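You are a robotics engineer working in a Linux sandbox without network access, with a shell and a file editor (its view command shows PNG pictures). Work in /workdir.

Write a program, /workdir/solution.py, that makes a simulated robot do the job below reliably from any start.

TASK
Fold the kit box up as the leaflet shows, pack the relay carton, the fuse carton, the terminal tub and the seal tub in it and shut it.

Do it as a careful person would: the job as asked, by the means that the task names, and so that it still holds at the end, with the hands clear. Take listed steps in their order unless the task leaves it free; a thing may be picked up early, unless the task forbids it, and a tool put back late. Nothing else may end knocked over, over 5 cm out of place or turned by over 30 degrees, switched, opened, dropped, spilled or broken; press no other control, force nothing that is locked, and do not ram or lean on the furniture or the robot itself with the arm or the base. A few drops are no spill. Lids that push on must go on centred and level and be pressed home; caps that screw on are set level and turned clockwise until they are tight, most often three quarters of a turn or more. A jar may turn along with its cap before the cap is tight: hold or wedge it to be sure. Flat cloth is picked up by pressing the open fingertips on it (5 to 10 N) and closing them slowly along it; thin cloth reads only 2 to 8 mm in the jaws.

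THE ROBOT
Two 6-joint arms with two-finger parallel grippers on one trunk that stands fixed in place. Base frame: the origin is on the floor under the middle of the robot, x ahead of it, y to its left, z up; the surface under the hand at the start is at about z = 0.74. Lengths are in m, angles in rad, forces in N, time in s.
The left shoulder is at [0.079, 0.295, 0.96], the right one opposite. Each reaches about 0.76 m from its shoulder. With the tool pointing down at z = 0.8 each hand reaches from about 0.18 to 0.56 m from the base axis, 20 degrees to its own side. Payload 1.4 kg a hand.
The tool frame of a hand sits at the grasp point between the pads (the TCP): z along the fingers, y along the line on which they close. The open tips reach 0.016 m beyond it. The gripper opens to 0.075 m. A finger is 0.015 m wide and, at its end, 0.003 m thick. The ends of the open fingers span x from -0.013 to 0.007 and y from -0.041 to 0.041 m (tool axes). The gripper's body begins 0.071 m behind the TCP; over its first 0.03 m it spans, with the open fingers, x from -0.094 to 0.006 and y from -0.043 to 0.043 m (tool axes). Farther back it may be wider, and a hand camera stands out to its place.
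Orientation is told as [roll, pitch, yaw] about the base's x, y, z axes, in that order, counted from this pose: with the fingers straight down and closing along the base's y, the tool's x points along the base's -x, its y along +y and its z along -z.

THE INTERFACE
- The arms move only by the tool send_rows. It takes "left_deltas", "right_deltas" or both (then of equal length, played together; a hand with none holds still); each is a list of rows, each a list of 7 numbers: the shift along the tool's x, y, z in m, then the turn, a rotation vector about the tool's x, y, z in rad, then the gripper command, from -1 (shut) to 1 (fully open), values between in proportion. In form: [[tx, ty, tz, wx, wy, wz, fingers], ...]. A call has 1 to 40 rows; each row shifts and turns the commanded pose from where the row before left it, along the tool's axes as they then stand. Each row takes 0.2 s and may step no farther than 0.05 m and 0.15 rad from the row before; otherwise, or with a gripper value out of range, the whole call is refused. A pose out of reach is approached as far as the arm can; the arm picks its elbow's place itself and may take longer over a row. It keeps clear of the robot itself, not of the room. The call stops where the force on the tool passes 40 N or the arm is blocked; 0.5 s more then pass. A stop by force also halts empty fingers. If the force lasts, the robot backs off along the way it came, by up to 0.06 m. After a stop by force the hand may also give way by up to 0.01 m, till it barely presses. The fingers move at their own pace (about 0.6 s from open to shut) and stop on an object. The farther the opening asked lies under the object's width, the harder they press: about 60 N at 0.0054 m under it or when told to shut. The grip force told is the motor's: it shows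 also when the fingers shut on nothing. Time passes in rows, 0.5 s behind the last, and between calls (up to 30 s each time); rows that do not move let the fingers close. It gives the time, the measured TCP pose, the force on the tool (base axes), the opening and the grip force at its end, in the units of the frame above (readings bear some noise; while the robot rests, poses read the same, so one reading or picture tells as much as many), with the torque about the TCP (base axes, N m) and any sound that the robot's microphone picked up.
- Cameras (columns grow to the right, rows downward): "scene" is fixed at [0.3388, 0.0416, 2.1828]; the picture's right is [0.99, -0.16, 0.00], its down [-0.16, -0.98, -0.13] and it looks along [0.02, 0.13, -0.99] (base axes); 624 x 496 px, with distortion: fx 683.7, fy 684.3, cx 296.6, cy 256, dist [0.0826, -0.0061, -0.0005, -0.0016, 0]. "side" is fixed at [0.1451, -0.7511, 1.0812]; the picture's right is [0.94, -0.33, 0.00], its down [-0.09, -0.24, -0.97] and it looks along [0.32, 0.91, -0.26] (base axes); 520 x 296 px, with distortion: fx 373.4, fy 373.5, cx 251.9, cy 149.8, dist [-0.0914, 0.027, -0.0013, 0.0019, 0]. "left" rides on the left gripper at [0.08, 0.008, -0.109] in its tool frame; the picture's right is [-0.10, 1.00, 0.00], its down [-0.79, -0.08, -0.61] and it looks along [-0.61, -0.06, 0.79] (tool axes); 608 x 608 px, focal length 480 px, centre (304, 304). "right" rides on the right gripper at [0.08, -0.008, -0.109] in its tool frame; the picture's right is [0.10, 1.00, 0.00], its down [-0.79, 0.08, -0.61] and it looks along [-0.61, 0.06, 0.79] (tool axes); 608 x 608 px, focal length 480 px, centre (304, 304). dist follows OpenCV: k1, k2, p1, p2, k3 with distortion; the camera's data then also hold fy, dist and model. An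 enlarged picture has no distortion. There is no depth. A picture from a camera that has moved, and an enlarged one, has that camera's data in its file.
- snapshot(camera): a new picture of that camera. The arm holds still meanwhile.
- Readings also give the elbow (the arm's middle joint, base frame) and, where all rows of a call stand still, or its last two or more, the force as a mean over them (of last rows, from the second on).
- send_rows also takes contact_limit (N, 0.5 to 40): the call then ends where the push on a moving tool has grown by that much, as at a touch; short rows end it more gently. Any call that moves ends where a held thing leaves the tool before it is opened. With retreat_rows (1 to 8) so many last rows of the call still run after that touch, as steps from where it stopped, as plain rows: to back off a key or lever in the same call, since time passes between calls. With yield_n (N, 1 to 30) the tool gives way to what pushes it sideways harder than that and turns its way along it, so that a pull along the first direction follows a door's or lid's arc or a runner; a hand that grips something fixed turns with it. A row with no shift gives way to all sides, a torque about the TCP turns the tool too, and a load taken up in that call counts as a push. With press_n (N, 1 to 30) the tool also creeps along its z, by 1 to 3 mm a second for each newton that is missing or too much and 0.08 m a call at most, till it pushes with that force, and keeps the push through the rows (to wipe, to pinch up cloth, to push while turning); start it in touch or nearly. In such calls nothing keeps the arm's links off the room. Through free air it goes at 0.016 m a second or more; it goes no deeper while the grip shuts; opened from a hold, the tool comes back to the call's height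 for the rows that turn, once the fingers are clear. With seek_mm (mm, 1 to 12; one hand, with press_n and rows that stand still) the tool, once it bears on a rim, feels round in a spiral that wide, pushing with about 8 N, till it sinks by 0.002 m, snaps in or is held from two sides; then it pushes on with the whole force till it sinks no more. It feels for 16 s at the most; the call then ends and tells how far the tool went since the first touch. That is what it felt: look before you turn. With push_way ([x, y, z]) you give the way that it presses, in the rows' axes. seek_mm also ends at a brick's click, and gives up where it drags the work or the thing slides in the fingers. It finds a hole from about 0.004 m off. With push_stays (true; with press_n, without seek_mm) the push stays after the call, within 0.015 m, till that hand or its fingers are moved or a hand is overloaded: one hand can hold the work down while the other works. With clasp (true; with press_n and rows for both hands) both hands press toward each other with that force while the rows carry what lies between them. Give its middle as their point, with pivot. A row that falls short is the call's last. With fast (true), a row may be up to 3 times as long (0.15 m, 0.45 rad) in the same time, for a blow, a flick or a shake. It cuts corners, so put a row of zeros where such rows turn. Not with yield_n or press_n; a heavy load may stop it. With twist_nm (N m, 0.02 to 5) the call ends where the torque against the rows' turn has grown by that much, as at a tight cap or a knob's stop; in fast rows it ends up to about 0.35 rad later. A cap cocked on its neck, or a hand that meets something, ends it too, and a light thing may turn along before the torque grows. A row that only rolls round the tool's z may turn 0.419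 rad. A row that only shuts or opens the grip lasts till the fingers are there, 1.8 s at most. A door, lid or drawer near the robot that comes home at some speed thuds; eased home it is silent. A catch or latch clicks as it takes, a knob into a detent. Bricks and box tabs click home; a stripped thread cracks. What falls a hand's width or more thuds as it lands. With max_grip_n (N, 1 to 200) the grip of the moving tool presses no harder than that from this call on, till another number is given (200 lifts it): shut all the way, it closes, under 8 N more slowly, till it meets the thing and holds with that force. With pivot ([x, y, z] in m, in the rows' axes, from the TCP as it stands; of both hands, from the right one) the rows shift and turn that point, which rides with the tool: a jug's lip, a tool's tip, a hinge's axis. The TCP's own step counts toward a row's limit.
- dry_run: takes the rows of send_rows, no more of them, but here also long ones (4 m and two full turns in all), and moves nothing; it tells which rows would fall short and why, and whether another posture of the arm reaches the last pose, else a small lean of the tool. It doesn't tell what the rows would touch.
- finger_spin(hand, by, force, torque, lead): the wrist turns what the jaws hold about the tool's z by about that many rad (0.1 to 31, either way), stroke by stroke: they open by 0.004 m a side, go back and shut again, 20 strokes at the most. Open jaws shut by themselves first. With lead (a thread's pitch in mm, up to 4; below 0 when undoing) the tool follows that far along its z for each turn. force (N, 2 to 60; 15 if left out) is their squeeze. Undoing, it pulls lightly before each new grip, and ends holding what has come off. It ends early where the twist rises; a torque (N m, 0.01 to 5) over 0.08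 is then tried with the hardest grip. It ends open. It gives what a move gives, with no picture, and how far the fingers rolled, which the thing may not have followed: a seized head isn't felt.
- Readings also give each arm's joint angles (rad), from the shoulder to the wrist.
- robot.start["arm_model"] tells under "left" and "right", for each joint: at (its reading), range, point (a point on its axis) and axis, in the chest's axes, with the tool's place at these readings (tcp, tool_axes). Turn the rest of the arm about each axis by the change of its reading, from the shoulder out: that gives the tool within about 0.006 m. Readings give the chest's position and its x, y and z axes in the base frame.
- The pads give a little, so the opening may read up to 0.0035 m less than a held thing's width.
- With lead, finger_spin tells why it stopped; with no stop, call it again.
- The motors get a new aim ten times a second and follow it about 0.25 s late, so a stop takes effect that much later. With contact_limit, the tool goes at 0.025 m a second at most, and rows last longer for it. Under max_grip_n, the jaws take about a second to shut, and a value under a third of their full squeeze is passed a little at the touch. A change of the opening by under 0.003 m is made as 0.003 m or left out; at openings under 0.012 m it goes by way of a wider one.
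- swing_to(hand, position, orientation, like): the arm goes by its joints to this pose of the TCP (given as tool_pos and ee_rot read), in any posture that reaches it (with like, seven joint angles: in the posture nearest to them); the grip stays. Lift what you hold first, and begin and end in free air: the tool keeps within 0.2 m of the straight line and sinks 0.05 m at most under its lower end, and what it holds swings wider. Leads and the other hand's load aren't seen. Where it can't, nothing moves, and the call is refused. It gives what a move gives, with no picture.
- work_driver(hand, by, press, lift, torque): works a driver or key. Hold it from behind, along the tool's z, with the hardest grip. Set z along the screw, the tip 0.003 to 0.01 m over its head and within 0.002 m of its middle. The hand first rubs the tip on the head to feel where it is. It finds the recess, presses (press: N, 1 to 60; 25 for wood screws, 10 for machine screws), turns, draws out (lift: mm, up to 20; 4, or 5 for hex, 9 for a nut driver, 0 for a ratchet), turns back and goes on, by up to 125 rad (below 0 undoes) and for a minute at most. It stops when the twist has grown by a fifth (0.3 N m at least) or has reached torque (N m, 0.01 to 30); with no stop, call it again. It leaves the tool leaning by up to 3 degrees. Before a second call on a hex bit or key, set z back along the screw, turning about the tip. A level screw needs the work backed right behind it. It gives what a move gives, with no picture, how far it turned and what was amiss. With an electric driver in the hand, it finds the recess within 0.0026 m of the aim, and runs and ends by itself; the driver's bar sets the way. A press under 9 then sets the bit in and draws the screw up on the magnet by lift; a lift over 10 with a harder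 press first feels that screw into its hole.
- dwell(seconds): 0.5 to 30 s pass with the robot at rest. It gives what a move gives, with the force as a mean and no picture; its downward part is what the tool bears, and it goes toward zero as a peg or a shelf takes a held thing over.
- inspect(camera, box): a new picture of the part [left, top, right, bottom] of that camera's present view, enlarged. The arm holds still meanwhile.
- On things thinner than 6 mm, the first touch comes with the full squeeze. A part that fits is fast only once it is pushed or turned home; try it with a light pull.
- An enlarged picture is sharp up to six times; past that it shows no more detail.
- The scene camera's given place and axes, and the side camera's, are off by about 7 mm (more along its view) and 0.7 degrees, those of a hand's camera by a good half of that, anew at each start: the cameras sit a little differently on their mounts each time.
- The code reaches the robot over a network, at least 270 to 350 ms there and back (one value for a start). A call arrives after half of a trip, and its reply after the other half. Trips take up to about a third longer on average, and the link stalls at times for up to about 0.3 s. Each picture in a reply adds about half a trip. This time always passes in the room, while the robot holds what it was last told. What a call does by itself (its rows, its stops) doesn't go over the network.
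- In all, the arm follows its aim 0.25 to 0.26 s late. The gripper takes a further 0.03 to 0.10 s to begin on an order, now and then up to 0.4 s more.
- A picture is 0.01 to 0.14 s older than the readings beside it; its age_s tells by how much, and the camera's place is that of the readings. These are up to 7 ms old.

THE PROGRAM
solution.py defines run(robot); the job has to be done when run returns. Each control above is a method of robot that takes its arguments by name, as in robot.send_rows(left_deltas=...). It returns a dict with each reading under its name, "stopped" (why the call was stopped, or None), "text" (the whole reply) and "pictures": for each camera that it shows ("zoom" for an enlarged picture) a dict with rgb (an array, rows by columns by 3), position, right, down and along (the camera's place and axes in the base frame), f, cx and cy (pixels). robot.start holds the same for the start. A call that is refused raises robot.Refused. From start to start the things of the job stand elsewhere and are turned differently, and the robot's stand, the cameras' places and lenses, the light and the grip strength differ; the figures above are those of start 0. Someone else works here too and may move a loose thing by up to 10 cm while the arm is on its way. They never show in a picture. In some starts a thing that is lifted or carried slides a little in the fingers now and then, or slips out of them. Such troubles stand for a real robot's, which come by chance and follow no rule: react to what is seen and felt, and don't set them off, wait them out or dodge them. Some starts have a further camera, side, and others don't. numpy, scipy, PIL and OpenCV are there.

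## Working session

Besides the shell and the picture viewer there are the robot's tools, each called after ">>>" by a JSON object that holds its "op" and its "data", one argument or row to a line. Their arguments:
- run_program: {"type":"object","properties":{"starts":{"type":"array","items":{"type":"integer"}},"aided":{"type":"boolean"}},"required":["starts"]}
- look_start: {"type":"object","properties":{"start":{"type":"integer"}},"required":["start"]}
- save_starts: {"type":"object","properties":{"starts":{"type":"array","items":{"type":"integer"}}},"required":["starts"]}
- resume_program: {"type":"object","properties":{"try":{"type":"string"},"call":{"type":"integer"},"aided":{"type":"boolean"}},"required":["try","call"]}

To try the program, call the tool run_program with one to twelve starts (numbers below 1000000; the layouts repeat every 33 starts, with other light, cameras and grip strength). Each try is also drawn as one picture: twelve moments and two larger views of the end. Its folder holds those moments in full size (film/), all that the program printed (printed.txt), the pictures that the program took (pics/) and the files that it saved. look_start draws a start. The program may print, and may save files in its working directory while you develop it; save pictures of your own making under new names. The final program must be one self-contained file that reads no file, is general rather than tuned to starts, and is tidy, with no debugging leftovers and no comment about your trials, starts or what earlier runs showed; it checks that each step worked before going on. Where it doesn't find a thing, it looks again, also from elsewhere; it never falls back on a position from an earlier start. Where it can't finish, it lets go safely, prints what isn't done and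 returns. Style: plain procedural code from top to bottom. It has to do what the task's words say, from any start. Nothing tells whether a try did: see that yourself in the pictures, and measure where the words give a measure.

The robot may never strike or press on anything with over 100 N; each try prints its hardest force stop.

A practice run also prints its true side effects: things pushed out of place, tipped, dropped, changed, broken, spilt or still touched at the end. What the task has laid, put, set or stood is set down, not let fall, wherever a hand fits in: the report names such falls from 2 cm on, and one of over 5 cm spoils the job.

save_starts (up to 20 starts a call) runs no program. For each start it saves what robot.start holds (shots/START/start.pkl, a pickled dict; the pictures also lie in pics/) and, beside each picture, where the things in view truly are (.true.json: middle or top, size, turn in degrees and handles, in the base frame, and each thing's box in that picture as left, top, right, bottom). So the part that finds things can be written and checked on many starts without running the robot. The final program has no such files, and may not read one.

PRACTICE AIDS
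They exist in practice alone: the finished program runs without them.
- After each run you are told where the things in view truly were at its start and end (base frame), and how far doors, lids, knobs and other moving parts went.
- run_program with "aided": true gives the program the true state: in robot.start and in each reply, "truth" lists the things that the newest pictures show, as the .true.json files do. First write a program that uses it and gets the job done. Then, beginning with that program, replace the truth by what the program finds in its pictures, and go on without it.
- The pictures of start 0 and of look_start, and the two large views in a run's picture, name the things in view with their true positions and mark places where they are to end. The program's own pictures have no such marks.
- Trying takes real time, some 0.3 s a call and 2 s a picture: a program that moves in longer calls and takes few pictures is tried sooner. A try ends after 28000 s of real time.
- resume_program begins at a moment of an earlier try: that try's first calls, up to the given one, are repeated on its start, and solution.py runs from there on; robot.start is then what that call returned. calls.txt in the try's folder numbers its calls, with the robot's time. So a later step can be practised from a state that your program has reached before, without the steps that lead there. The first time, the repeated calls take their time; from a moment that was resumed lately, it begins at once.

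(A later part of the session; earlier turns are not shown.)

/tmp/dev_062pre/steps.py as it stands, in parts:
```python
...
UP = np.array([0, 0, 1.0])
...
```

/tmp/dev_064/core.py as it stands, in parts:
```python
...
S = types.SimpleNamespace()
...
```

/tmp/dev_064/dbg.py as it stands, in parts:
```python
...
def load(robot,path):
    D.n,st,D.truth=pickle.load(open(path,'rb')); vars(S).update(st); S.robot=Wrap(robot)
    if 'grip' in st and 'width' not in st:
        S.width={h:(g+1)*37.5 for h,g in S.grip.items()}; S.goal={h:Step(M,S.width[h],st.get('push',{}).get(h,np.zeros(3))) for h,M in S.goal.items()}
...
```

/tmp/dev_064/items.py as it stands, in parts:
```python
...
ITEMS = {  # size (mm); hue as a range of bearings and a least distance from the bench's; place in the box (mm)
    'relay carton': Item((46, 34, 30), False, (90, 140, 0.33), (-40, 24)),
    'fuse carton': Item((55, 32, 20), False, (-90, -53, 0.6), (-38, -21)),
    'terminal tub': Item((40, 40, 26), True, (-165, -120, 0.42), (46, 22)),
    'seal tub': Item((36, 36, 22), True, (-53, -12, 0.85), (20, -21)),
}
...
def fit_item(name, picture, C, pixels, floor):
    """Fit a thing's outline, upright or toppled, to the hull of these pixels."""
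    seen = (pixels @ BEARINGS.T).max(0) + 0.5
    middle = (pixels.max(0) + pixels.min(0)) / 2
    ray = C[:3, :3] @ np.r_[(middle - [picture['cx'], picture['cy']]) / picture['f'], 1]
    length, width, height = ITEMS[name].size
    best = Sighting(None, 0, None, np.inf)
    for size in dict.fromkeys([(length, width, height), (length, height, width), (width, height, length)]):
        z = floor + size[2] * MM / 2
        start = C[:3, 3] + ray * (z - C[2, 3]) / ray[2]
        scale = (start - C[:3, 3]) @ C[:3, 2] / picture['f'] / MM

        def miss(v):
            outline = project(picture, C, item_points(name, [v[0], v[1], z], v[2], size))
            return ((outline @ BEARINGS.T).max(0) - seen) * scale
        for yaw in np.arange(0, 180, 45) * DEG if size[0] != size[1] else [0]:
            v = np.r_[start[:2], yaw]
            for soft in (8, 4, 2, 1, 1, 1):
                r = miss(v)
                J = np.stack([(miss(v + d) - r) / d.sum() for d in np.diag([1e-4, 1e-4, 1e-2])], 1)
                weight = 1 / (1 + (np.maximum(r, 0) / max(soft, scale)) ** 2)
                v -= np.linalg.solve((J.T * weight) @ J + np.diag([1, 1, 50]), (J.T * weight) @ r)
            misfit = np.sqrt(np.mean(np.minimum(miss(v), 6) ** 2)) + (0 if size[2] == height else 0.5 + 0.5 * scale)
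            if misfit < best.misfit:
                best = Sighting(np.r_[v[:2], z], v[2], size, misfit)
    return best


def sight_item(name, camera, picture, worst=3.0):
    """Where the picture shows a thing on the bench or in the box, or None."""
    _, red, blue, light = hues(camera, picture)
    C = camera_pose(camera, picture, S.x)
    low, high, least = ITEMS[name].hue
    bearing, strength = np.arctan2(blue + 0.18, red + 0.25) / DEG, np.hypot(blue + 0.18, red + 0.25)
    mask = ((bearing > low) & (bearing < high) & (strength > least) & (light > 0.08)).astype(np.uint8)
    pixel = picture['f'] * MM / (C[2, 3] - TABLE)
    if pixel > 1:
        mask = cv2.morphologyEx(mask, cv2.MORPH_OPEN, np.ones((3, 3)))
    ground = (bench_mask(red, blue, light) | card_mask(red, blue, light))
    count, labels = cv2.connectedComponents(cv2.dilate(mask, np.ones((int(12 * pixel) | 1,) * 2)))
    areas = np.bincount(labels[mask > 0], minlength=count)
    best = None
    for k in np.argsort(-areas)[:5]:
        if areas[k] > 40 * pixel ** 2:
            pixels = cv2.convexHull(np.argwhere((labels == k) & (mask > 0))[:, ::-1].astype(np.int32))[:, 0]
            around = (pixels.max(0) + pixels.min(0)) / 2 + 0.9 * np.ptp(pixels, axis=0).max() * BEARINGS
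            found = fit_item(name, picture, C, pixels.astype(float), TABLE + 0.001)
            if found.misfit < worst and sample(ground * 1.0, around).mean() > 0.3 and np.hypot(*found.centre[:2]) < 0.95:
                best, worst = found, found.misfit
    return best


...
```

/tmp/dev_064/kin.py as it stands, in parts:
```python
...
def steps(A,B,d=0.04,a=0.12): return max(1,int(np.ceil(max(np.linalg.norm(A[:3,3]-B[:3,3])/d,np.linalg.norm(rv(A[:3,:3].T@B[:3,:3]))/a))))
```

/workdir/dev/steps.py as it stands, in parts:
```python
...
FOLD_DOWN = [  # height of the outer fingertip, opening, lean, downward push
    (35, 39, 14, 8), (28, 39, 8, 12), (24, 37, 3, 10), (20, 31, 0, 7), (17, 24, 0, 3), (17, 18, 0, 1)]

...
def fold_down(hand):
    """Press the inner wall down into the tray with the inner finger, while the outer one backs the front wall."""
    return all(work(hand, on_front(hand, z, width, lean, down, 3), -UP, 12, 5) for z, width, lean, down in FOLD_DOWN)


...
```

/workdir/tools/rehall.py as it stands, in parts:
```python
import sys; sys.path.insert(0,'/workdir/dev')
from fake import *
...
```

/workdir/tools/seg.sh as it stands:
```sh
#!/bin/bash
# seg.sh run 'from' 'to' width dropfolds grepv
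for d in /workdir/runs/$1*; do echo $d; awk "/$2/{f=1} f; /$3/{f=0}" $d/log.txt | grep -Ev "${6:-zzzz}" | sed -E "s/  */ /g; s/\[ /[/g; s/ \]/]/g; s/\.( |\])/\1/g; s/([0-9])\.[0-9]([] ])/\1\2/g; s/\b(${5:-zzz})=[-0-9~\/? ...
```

```bash
cd /workdir; tools/seg.sh 067 FROM UNFINISHED 150 'rbe|rside|rfe' 'TEXT..[^h]|stand_by|lift_hand' | head -70
```

```text
/workdir/runs/067_start2
[231] FROM /workdir/runs/064_start2/ck_fold_sides.pkl
[231] BEGIN rolling the front wall | lside=85 lfe=84 lbe=88 (442 0 742 y-90 t0) t628 real 1
[231] BEGIN moving the box | lside=85 lfe=84 lbe=88 (442 0 742 y-90 t0) t628 real 1
[232] travel L[-85 0 55] e[1 -4 0] F[-2 -3 2] w30 | lside=85 lfe=84 lbe=88 (442 0 742 y-90 t0)
[233] look left True fit 0.94 n274 r6 c0 [-0 0 0] box [448 -3] -90 (442 0 742 y-90 t0) lside=85/85 lfe=87/84 lbe=87/88
[234] take_wall L[-86 3 23] e[0 -1 1] F[0 2 2] w30 | lside=85 lfe=84 lbe=88 (442 0 742 y-90 t0)
[236] move_by_wall L[-87 3 25] e[-0 -2 -4] F[-1 0 -2] w2 | lside=90 lfe=84 lbe=88 (441 0 745 y-90 t1)
[237] shift_box L[-87 4 29] e[-0 -0 -0] F[-3 -3 0] w2 | lside=88 lfe=84 lbe=88 (432 -21 746 y-92 t3)
[238] move_by_wall L[-87 4 23] e[-0 -0 0] F[1 2 1] w2 | lside=90 lfe=84 lbe=88 (432 -21 743 y-92 t1)
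[240] move_by_wall L[-87 4 84] e[-0 -0 -0] F[-1 -1 -1] w30 | lside=85 lfe=84 lbe=88 (432 -21 742 y-92 t0)
[245] look scene True fit 0.90 n473 r20 c0 box [439 -24] -91 (432 -21 742 y-92 t0) lside=85/85 lfe=87/84 lbe=87/88
[245] BEGIN raising the front wall | lside=85 lfe=84 lbe=88 (432 -21 742 y-92 t0) t647 real 26
[246] travel R[-50 62 57] e[1 -1 -0] F[0 -1 1] w31 | lside=85 lfe=84 lbe=88 (432 -21 742 y-92 t0)
[247] look right True fit 0.81 n343 r5 c0 [-3 -2 2] box [439 -24] -91 (432 -21 742 y-92 t0) lside=85/85 lfe=86/84 lbe=87/88
[248] raise_front R[-52 60 17] e[-0 -2 -1] F[0 -2 1] w31 | lside=85 lfe=84 lbe=88 (432 -21 742 y-92 t0)
[250] raise_front R[-45 63 36] e[1 -1 -5] F[-3 6 -1] w2 | lside=86 lfe=84 lbe=92 back=1 (429 -25 761 y-90 t8)
[251] slip_under L[-52 -152 23] e[-1 -1 -0] F[-1 -2 1] w42 | lside=86 lfe=84 lbe=92 back=1 (430 -25 761 y-90 t8)
[251] settle L[-52 -152 23] e[-1 -1 -0] F[-1 -2 1] w42 | lside=86 lfe=84 lbe=92 back=1 (430 -25 761 y-90 t8)
[252] raise_front R[-49 65 28] e[1 1 0] F[4 -5 0] w2 | lside=84 lfe=84 lbe=92 back=1 (432 -24 751 y-91 t5)
[254] raise_front R[-45 61 65] e[2 -3 -5] F[-1 0 -1] w26 | lside=84 lfe=84 lbe=88 back=2 lid=1 (431 -24 746 y-91 t3)
[255] hold_floor R[16 5 17] e[0 -2 -0] F[0 1 1] w0 | lside=84 lfe=84 lbe=88 back=2 (431 -25 746 y-91 t3)
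[256] hold_floor R[20 3 -7] e[4 -4 -10] F[-1 -1 24] w0 | lside=84 lfe=84 lbe=88 front=7 top=2 inner=1 (430 -25 741 y-90 t0)
[257] raise_front L[-47 -96 96] e[-3 4 -6] F[0 -7 1] w69 | lside=84 lfe=86 lbe=88 front=68 top=4 inner=3 (430 -25 741 y-90 t0)
[258] wait | lside=84 lfe=86 lbe=88 front=68 top=4 inner=3 (430 -25 741 y-90 t0) t682 real 78
[259] raise_front L[-104 -147 47] e[-0 -1 0] F[1 -1 -1] w56 | lside=84 lfe=84 lbe=88 front=35 top=1 inner=1 (430 -26 741 y-90 t0)
[260] raise_front L[-112 -140 70] e[-2 -0 0] F[1 1 0] w29 | lside=84 lfe=84 lbe=88 front=35 top=1 inner=1 (430 -26 741 y-90 t0)
[261] look left True fit 0.40 n162 r10 c11 [0 0 0] box [439 -24] -91 (430 -26 741 y-90 t0) lside=85/84 lfe=86/84 lbe=87/88 front=35/35
[266] look scene True fit 0.81 n474 r18 c0 box [437 -28] -89 (430 -26 742 y-90 t0) lside=85/84 lfe=86/84 lbe=87/88 front=35/35
[267] hold_floor R[35 12 17] e[2 -1 -0] F[3 -3 2] w0 | lside=84 lfe=84 lbe=88 front=35 top=1 inner=1 (430 -26 742 y-90 t0)
[268] look right True fit 0.82 n330 r5 c0 [-2 0 1] box [437 -29] -89 (430 -26 742 y-90 t0) lside=85/84 lfe=85/84 lbe=87/88 front=35/35
[269] hold_floor R[36 9 -5] e[3 -4 -8] F[0 2 22] w0 | lside=84 lfe=84 lbe=88 front=35 top=1 inner=1 (430 -26 741 y-90 t0)
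[270] roll_front L[-29 -158 40] e[-0 -0 1] F[-4 -1 1] w0 | lside=84 lfe=84 lbe=88 front=35 top=1 inner=1 (430 -26 741 y-90 t0)
[271] look left True fit 0.73 n251 r6 c0 [1 -0 -0] box [437 -29] -89 (430 -26 741 y-90 t0) lside=85/84 lfe=85/84 lbe=87/88 front=36/35
[272] roll_front L[-28 -56 71] e[0 10 -0] F[-1 -8 3] w32 | lside=83 lfe=108 lbe=88 front=92 top=31 inner=13 (430 -26 741 y-90 t0)
[273] work L[-28 -53 68] e[-0 9 0] F[-2 -6 3] w36 | lside=83 lfe=108 lbe=88 front=92 top=39 inner=13 (430 -26 741 y-90 t0)
[274] roll_front L[-29 -55 31] e[-1 -0 -5] F[1 3 5] w46 | lside=89 lfe=89 lbe=88 front=86 top=87 inner=25 (430 -26 741 y-90 t0)
[275] work L[-29 -56 30] e[-2 -2 -7] F[1 3 4] w46 | lside=89 lfe=89 lbe=88 front=86 top=88 inner=25 (430 -26 741 y-90 t0)
[276] work L[-31 -48 31] e[-0 0 -8] F[-1 -5 4] w39 | lside=89 lfe=90 lbe=88 front=87 top=92 inner=20 (430 -26 741 y-90 t0)
[277] work L[-38 -47 15] e[-7 1 -15] F[0 -4 5] w39 | lside=90 lfe=91 lbe=88 front=89 top=96 inner=38 (430 -26 741 y-90 t0)
[278] work L[-39 -47 9] e[-9 1 -15] F[1 -4 5] w37 | lside=90 lfe=90 lbe=88 front=88 top=96 inner=45 (430 -26 741 y-90 t0)
[279] STOPPED stopped in row 3 (left hand): the held thing left the tool; the commanded pose is now the measured one
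[280] work L[-38 -51 7] e[-8 1 -12] F[0 -5 3] w30 | lside=90 lfe=90 lbe=88 front=88 top=97 inner=55 (430 -26 741 y-90 t0)
[281] work L[-39 -52 7] e[-9 3 -9] F[0 0 2] w25 | lside=90 lfe=90 lbe=88 front=89 top=95 inner=63 (430 -26 741 y-90 t0)
[282] STOPPED stopped in row 3 (left hand): the held thing left the tool; the commanded pose is now the measured one
[283] work L[-38 -56 9] e[-8 2 -7] F[0 2 -2] w16 | lside=88 lfe=90 lbe=88 front=89 top=74 inner=96 (431 -26 741 y-90 t0)
[285] lock_front L[-37 -61 9] e[-7 -1 -7] F[3 8 0] w9 | lside=88 lfe=90 lbe=88 front=90 top=70 inner=110 (431 -26 741 y-90 t0)
[286] lock_front L[-37 -61 8] e[-7 -1 -8] F[-2 -3 0] w8 | lside=88 lfe=90 lbe=88 front=90 top=72 inner=108 (431 -25 741 y-90 t0)
[287] lock_front R[58 -58 46] e[6 3 -9] F[0 -1 2] w0 | lside=88 lfe=90 lbe=88 front=90 top=72 inner=108 (433 -30 745 y-90 t1)
[289] settle R[53 -63 54] e[1 -1 -1] F[1 0 -2] w0 | lside=88 lfe=90 lbe=88 front=90 top=72 inner=108 (433 -30 745 y-90 t1)
[290] lock_front R[52 -58 40] e[0 3 -6] F[-1 1 7] w0 | lside=88 lfe=90 lbe=88 front=90 top=72 inner=108 (431 -27 742 y-90 t0)
[291] lock_front L[-35 -61 9] e[-5 -1 -7] F[1 -1 0] w9 | lside=88 lfe=90 lbe=88 front=90 top=72 inner=108 (431 -27 742 y-90 t0)
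[292] lock_front R[54 -59 36] e[2 2 -9] F[-1 0 23] w0 | lside=89 lfe=90 lbe=88 front=90 top=80 inner=101 (431 -27 742 y-90 t0)
[293] lock_front R[55 -61 48] e[3 0 -8] F[-1 -1 -3] w0 | lside=89 lfe=90 lbe=88 front=90 top=80 inner=101 (431 -27 742 y-90 t0)
[294] lock_front R[93 -60 77] e[3 1 -7] F[0 -1 -2] w0 | lside=89 lfe=90 lbe=88 front=90 top=80 inner=101 (431 -27 742 y-90 t0)
[295] fold_front L[-29 -73 66] e[0 1 -0] F[1 3 -2] w36 | lside=89 lfe=90 lbe=88 front=89 top=80 inner=99 (431 -27 742 y-90 t0)
[300] look scene True fit 0.90 n510 r18 c0 box [438 -30] -89 (431 -27 742 y-90 t0) lside=88/89 lfe=90/90 lbe=87/88 front=91/89 top=84/80 inner=95/99
[300] STAGE close_front | lside=89 lfe=90 lbe=88 front=89 top=80 inner=99 (431 -27 742 y-90 t0)
[300] CHECKPOINT close_front call 300 clock 770 real 225
```

```bash
cd /workdir; python3 - <<'E'
p='dev/steps.py'; s=open(p).read()
s=s.replace("(35, 39, 14, 8), (28, 39, 8, 12), (24, 37, 3, 10), (20, 31, 0, 7), (17, 24, 0, 3), (17, 18, 0, 1)]","(35, 39, 14, 6), (28, 39, 8, 8), (24, 37, 3, 6), (20, 31, 0, 4), (17, 24, 0, 2), (17, 18, 0, 0)]")
s=s.replace("-UP, 12, 5) for z","-UP, 16, 5) for z")
open(p,'w').write(s)
E
tools/seg.sh 064_start1 'STAGE look_round' UNFINISHED 170 zzz 'TEXT|travel|withdraw' | head -42; tools/seg.sh 064_start9 'STAGE look_round' UNFINISHED 170 zzz 'TEXT|travel|withdraw' | tail -22
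```

```text
/workdir/runs/064_start1
[29] STAGE look_round | (365 -138 741 y-94 t0)
[29] CHECKPOINT look_round call 29 clock 50 real 52
[30] ITEM relay carton [376 157 756] y36 (46, 34, 30) m0 true ([0.379, 0.165, 0.755], 36.0, 0)
[31] ITEM fuse carton [415 90 751] y-17 (55, 32, 20) m0 true ([0.418, 0.097, 0.75], 164.0, 0)
[32] ITEM terminal tub [450 -339 754] y11 (40, 40, 26) m0 true ([0.453, -0.335, 0.753], -108.0, 0)
[33] ITEM seal tub [359 -318 752] y20 (36, 36, 22) m1 true ([0.36, -0.313, 0.751], 23.0, 0)
[34] aside seal tub Grasp(hand='right', turn=60, tilt=0, roll=0) to [0 -0 0] | (365 -138 741 y-94 t0) t50 real 57
[36] ITEM seal tub [356 -319 752] y3 (36, 36, 22) m1 true ([0.36, -0.313, 0.751], 23.0, 0)
[37] pick R[174 0 2] e[-1 -3 -1] F[0 0 1] w60 | (365 -138 741 y-94 t0)
[39] settle R[176 2 3] e[0 -1 -1] F[0 1 -2] w60 | (365 -138 741 y-94 t0)
[41] wait | (365 -138 741 y-94 t0) t72 real 71
[42] pick R[176 4 23] e[0 0 -0] F[0 1 -2] w0 | (365 -138 741 y-94 t0)
[45] ITEM relay carton [376 157 756] y36 (46, 34, 30) m0 true ([0.379, 0.165, 0.755], 36.0, 0)
[46] ITEM fuse carton [415 90 751] y-17 (55, 32, 20) m0 true ([0.418, 0.097, 0.75], 164.0, 0)
[47] ITEM terminal tub [451 -339 754] y21 (40, 40, 26) m0 true ([0.453, -0.335, 0.753], -108.0, 0)
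[51] ITEM seal tub [297 -352 752] y4 (36, 36, 22) m1 true ([0.302, -0.345, 0.751], 16.0, 0)
[52] aside seal tub Grasp(hand='right', turn=60, tilt=0, roll=0) to [0 -0 0] | (365 -138 741 y-94 t0) t92 real 89
[54] ITEM seal tub [296 -352 752] y-6 (36, 36, 22) m1 true ([0.302, -0.345, 0.751], 16.0, 0)
[55] pick R[211 -56 2] e[0 -3 -1] F[0 1 2] w60 | (365 -138 741 y-94 t0)
[57] settle R[212 -51 5] e[0 1 1] F[1 1 -2] w60 | (365 -138 741 y-94 t0)
[59] wait | (365 -138 741 y-94 t0) t108 real 101
[60] pick R[212 -54 24] e[0 -1 -0] F[0 -1 -2] w34 | (365 -138 741 y-94 t0)
[62] put R[388 30 7] e[-0 -3 3] F[0 1 4] w34 | (365 -138 741 y-94 t0)
[64] put R[388 31 72] e[0 -1 -1] F[0 -1 -1] w43 | (365 -138 741 y-94 t0)
[66] ITEM relay carton [376 157 756] y36 (46, 34, 30) m0 true ([0.379, 0.165, 0.755], 36.0, 0)
[67] ITEM fuse carton [415 90 751] y-17 (55, 32, 20) m0 true ([0.418, 0.097, 0.75], 164.0, 0)
[68] ITEM terminal tub [451 -339 754] y21 (40, 40, 26) m0 true ([0.453, -0.335, 0.753], -108.0, 0)
[69] ITEM seal tub [369 -529 752] y-1 (36, 36, 22) m0 true ([0.37, -0.524, 0.751], 97.0, 0)
[70] aside relay carton Grasp(hand='left', turn=180, tilt=0, roll=0) to [0 0 0] | (365 -138 741 y-94 t0) t123 real 119
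[72] ITEM relay carton [368 156 764] y36 (34, 30, 46) m1 true ([0.379, 0.165, 0.755], 36.0, 0)
[74] ITEM relay carton [376 157 756] y36 (46, 34, 30) m0 true ([0.379, 0.165, 0.755], 36.0, 0)
[75] ITEM fuse carton [415 90 751] y-17 (55, 32, 20) m0 true ([0.418, 0.097, 0.75], 164.0, 0)
[76] ITEM terminal tub [451 -339 754] y12 (40, 40, 26) m0 true ([0.453, -0.335, 0.753], -108.0, 0)
[77] ITEM seal tub [369 -529 752] y1 (36, 36, 22) m0 true ([0.37, -0.524, 0.751], 97.0, 0)
[78] aside relay carton Grasp(hand='left', turn=180, tilt=0, roll=0) to [0 0 0] | (365 -138 741 y-94 t0) t135 real 130
[80] ITEM relay carton [368 156 764] y36 (34, 30, 46) m1 true ([0.379, 0.165, 0.755], 36.0, 0)
[82] ITEM relay carton [376 157 756] y36 (46, 34, 30) m0 true ([0.379, 0.165, 0.755], 36.0, 0)
[83] ITEM fuse carton [415 90 751] y-17 (55, 32, 20) m0 true ([0.418, 0.097, 0.75], 164.0, 0)
[84] ITEM terminal tub [451 -339 754] y11 (40, 40, 26) m0 true ([0.453, -0.335, 0.753], -108.0, 0)
[85] ITEM seal tub [369 -529 752] y0 (36, 36, 22) m0 true ([0.37, -0.524, 0.751], 97.0, 0)
[86] aside relay carton Grasp(hand='left', turn=180, tilt=0, roll=0) to [0 0 0] | (365 -138 741 y-94 t0) t147 real 141
/workdir/runs/064_start9
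[29] STAGE look_round | (389 -26 741 y170 t0)
[29] CHECKPOINT look_round call 29 clock 49 real 51
[30] ITEM relay carton [491 192 756] y-12 (46, 34, 30) m0 true ([0.49, 0.198, 0.755], -10.0, 0)
[31] ITEM fuse carton [405 283 751] y152 (55, 32, 20) m0 true ([0.403, 0.29, 0.75], 152.0, 0)
[32] ITEM terminal tub [494 -350 754] y3 (40, 40, 26) m0 true ([0.491, -0.348, 0.753], -97.0, 0)
[47] ITEM seal tub None true ([0.296, -0.348, 0.751], 108.0, 0)
[47] UNFINISHED the seal tub is nowhere to be seen
```

```bash
cd /workdir; ls runs/064_start9/pics | grep png | tr '\n' ' ' | cut -c1-900; echo; ls runs/064_start1/pics | grep png | tr '\n' ' ' | cut -c300-800; sed -n 30,47p runs/064_start9/calls.txt | tr '\n' ';'; cat tools/mont.py
```

```text
000_left.png 000_right.png 000_scene.png 000_side.png 004_scene.png 005_scene.png 006_zoom.png 008_left.png 009_left.png 012_left.png 013_left.png 016_left.png 018_left.png 022_right.png 023_right.png 026_right.png 027_right.png 030_right.png 032_right.png 035_zoom.png 036_scene.png 037_zoom.png 038_zoom.png 039_zoom.png 040_zoom.png 041_zoom.png 042_zoom.png 045_right.png 049_left.png 053_right.png 057_left.png 

8_zoom.png 039_zoom.png 040_zoom.png 041_scene.png 044_right.png 056_zoom.png 057_zoom.png 058_zoom.png 059_zoom.png 062_right.png 064_scene.png 067_right.png 083_zoom.png 084_zoom.png 085_zoom.png 086_zoom.png 087_scene.png 089_left.png 092_zoom.png 093_zoom.png 094_zoom.png 095_zoom.png 096_scene.png 098_left.png 101_zoom.png 102_zoom.png 103_zoom.png 104_zoom.png 105_scene.png 107_left.png 110_zoom.png 111_zoom.png 112_zoom.png 113_zoom.png 114_scene.png 116_left.png 119_zoom.png 120_zoom.png 
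30 51.5 s inspect;31 52.1 s inspect;32 52.6 s inspect;33 53.2 s inspect;34 53.7 s inspect;35 54.2 s inspect;36 58.1 s send_rows;37 58.5 s snapshot;38 62.5 s send_rows;39 66.2 s send_rows;40 66.5 s snapshot;41 70.6 s send_rows;42 73.2 s send_rows;43 73.6 s snapshot;44 76.5 s send_rows;45 79.3 s send_rows;46 79.7 s snapshot;47 82.9 s send_rows;import sys,cv2,glob,numpy as np
# mont.py out cols size files...
out,cols,sz=sys.argv[1],int(sys.argv[2]),int(sys.argv[3]); fs=sys.argv[4:]
ims=[]
for f in fs:
    im=cv2.imread(f); k=sz/max(im.shape[:2]); im=cv2.resize(im,None,fx=k,fy=k,interpolation=cv2.INTER_AREA if k<1 else cv2.INTER_CUBIC)
    cv2.putText(im,f.split('/')[-1][:-4],(4,14),0,0.5,(255,255,255),1); ims.append(im)
H=max(i.shape[0] for i in ims);W=max(i.shape[1] for i in ims)
ims=[cv2.copyMakeBorder(i,0,H-i.shape[0],0,W-i.shape[1],0) for i in ims]
while len(ims)%cols: ims.append(ims[0]*0)
cv2.imwrite(out,np.vstack([np.hstack(ims[k:k+cols]) for k in range(0,len(ims),cols)]))
```

```bash
cd /workdir; R=runs/064_start9/pics; python3 tools/mont.py view/a.jpg 3 420 $R/036_scene.png $R/040_zoom.png $R/045_right.png $R/053_right.png $R/049_left.png runs/064_start1/pics/089_left.png
```

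```text
(no output)
```

View /workdir/view/a.jpg

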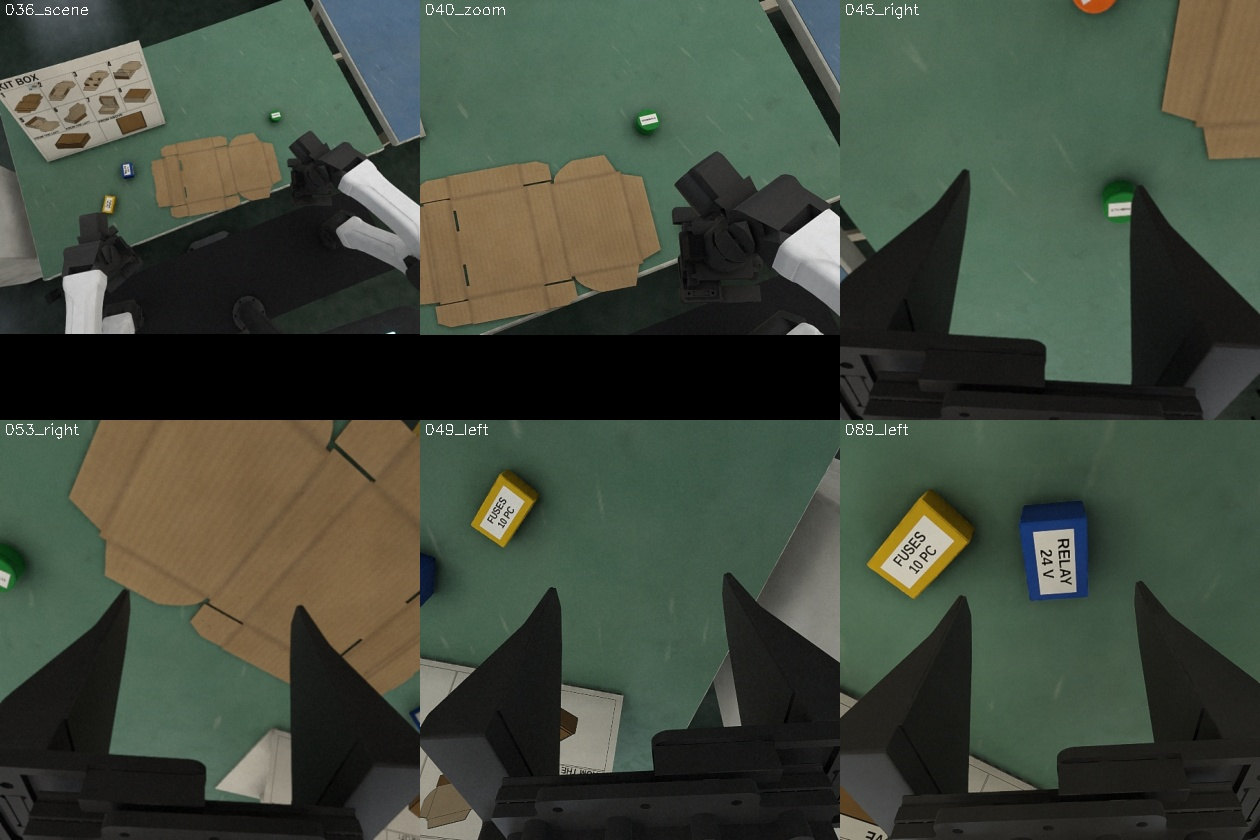

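```bash
cd /workdir; cat > /tmp/t7.py <<'E'
import sys,pickle,json,cv2,glob; sys.path.insert(0,'/workdir/dev')
from core import *
import items,core
R='/workdir/runs/064_start1/'
n,st,truth=pickle.load(open(R+'ck_look_round.pkl','rb')); vars(S).update(st)
f=open(R+'lag.pkl','rb'); L=[]
try:
    while 1: L.append(pickle.load(f))
except EOFError: pass
S.q=[l for l in L if l[0]<=72][-1][2]
p=json.load(open(R+'pics/089_left.json')); p['rgb']=cv2.imread(R+'pics/089_left.png')[:,:,::-1].copy()
for name in ('relay carton','fuse carton'):
    it=items.ITEMS[name]; print(items.sight_item(name,'left',p),truth[name]['centre'])
    src=open('/workdir/dev/items.py').read().replace("            if misfit < best.misfit:","            print(size,round(misfit,2),np.round(miss(v)[::3],1)) if yaw==0 else 0\n            if misfit < best.misfit:")
    g={}; exec(src,g); g['sight_item'](name,'left',p)
P=[]
for j in glob.glob('/workdir/shots/*/pics/000_scene.true.json')+glob.glob('/workdir/shots/*/*scene.true.json'):
    d=json.load(open(j)); d=d if isinstance(d,list) else d.get('things',d)
    P+=[t['centre'][:2] for t in d if t['name'] in items.ITEMS]
P=np.array(P); print(len(P),P.min(0),P.max(0),np.percentile(P[:,0],[5,50,95]))
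E
python3 /tmp/t7.py
```

```text
Sighting(centre=array([0.36840151, 0.15409706, 0.764     ]), yaw=np.float64(0.6272747414193504), size=(34, 30, 46), misfit=np.float64(1.248012121853185)) [0.379, 0.165, 0.755]
(46, 34, 30) 2.3 [ 3.5 -1.   1.6  1.2  1.5  3.3 -2.2 -0.1  2.4  1.3  1.   3.1]
(46, 30, 34) 2.47 [-1.5 -0.9  1.9  2.   2.6  2.2 -2.3  0.2  2.   0.7  0.5  0.1]
(34, 30, 46) 1.94 [ 1.  -1.   0.3 -0.8  0.3  1.7 -2.6 -0.9  1.2  0.  -0.2  0.2]
Sighting(centre=array([0.41298221, 0.09175362, 0.751     ]), yaw=np.float64(-0.26474157980036706), size=(55, 32, 20), misfit=np.float64(1.75566858426438)) [0.418, 0.097, 0.75]
(55, 32, 20) 1.76 [ 1.2  0.2  2.5  3.4  2.3  2.7  1.9 -0.4  0.7  0.9  0.   0.6]
(55, 20, 32) 4.21 [ 0.7 -5.3 -3.2  0.6  3.3  2.2 -0.5 -4.  -2.4  2.8  6.3  4.8]
(32, 20, 55) 3.24 [ 0.1 -4.1 -2.7 -0.3  1.2 -0.1 -0.5 -1.6 -3.2  1.6  5.3  3.1]
140 [ 0.232 -0.498] [0.629 0.409] [0.2739 0.413  0.584 ]
```

```bash
cd /workdir; python3 - <<'E'
import glob,json,collections,numpy as np
S=collections.defaultdict(set); X=[]
for j in glob.glob('/workdir/shots/*/pics/000_scene.true.json')+glob.glob('/workdir/shots/*/*scene.true.json'):
    d=json.load(open(j)); d=d if isinstance(d,list) else d.get('things',d)
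    for t in d:
        if t['name'] in ('relay carton','fuse carton','terminal tub','seal tub'): S[t['name']].add(tuple(t.get('size',())))
print(dict(S))
E
grep -h "ITEM" runs/06[2-4]*/log.txt | grep -v None | awk '{print $3}' | sort | uniq -c; grep -A2 -h "aside\|Grasp" runs/06[2-4]*/log.txt | grep ITEM | sed -E 's/  */ /g' | awk '!s[$0]++' | cut -c1-130 | head -30
```

```text
{'relay carton': {(0.046, 0.034, 0.03)}, 'fuse carton': {(0.055, 0.032, 0.02)}, 'terminal tub': {(0.04, 0.04, 0.026)}, 'seal tub': {(0.036, 0.036, 0.022)}}
     64 fuse
     76 relay
     69 seal
     67 terminal
[36] ITEM seal tub [ 355.4 -320.3 752. ] y-7 (36, 36, 22) m1.3 true ([0.36, -0.313, 0.751], 23.0, 0)
[52] ITEM relay carton [376.5 160.8 756. ] y36 (46, 34, 30) m1.3 true ([0.379, 0.165, 0.755], 36.0, 0)
[68] ITEM terminal tub [ 449.6 -342.5 754. ] y13 (40, 40, 26) m1.0 true ([0.453, -0.335, 0.753], -108.0, 0)
[84] ITEM fuse carton [415.3 92.9 751. ] y-15 (55, 32, 20) m1.6 true ([0.418, 0.097, 0.75], 164.0, 0)
[36] ITEM terminal tub [ 296.8 -264.7 754. ] y7 (40, 40, 26) m0.9 true ([0.305, -0.255, 0.753], -67.0, 0)
[53] ITEM relay carton [327.3 221.7 756. ] y-22 (46, 34, 30) m0.9 true ([0.337, 0.228, 0.755], 158.0, 0)
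[69] ITEM fuse carton [468.7 312.6 751. ] y13 (55, 32, 20) m1.0 true ([0.478, 0.318, 0.75], 13.0, 0)
[85] ITEM seal tub [ 590.1 -277.7 752. ] y-4 (36, 36, 22) m1.5 true ([0.599, -0.269, 0.751], -64.0, 0)
[93] ITEM seal tub [ 589.3 -277.7 752. ] y9 (36, 36, 22) m1.0 true ([0.599, -0.269, 0.751], -64.0, 0)
[38] ITEM terminal tub [ 337.3 -223.6 754. ] y-3 (40, 40, 26) m1.7 true ([0.332, -0.215, 0.753], -144.0, 0)
[59] ITEM relay carton [481.4 276.9 756. ] y88 (46, 34, 30) m1.0 true ([0.48, 0.281, 0.755], 88.0, 0)
[80] ITEM seal tub [ 605.4 -102. 752. ] y-7 (36, 36, 22) m2.1 true ([0.605, -0.096, 0.751], 133.0, 0)
[36] ITEM seal tub [ 356.2 -319.9 752. ] y3 (36, 36, 22) m1.4 true ([0.36, -0.313, 0.751], 23.0, 0)
[54] ITEM seal tub [ 296.9 -352.1 752. ] y-6 (36, 36, 22) m1.4 true ([0.302, -0.345, 0.751], 16.0, 0)
[72] ITEM relay carton [368.9 156.7 764. ] y36 (34, 30, 46) m1.3 true ([0.379, 0.165, 0.755], 36.0, 0)
[80] ITEM relay carton [368.4 156.6 764. ] y36 (34, 30, 46) m1.3 true ([0.379, 0.165, 0.755], 36.0, 0)
[88] ITEM relay carton [368.8 156.9 764. ] y36 (34, 30, 46) m1.3 true ([0.379, 0.165, 0.755], 36.0, 0)
[96] ITEM relay carton [368.5 156.6 764. ] y36 (34, 30, 46) m1.3 true ([0.379, 0.165, 0.755], 36.0, 0)
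[104] ITEM relay carton [368.5 156.7 764. ] y36 (34, 30, 46) m1.3 true ([0.379, 0.165, 0.755], 36.0, 0)
[112] ITEM relay carton [368.4 156.7 764. ] y36 (34, 30, 46) m1.3 true ([0.379, 0.165, 0.755], 36.0, 0)
[120] ITEM relay carton [368.5 156.7 764. ] y36 (34, 30, 46) m1.3 true ([0.379, 0.165, 0.755], 36.0, 0)
[128] ITEM relay carton [368.4 156.8 764. ] y36 (34, 30, 46) m1.3 true ([0.379, 0.165, 0.755], 36.0, 0)
[136] ITEM relay carton [368.7 156.8 764. ] y36 (34, 30, 46) m1.3 true ([0.379, 0.165, 0.755], 36.0, 0)
[144] ITEM relay carton [368.5 156.9 764. ] y36 (34, 30, 46) m1.3 true ([0.379, 0.165, 0.755], 36.0, 0)
[36] ITEM terminal tub [ 370.5 -192.2 754. ] y2 (40, 40, 26) m0.6 true ([0.356, -0.194, 0.753], -150.0, 0)
[54] ITEM seal tub [ 542.8 -247.8 752. ] y-5 (36, 36, 22) m1.0 true ([0.526, -0.25, 0.751], 46.0, 0)
[36] ITEM seal tub [ 450.8 -400.4 752. ] y3 (36, 36, 22) m2.1 true ([0.447, -0.395, 0.751], 103.0, 0)
[44] ITEM seal tub [ 451.4 -403. 752. ] y-1 (36, 36, 22) m0.8 true ([0.447, -0.395, 0.751], 103.0, 0)
[60] ITEM terminal tub [ 489.1 -435.2 754. ] y0 (40, 40, 26) m0.8 true ([0.485, -0.427, 0.753], 180.0, 0)
[76] ITEM relay carton [463.5 81. 756. ] y149 (46, 34, 30) m1.2 true ([0.459, 0.085, 0.755], -30.0, 0)
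```

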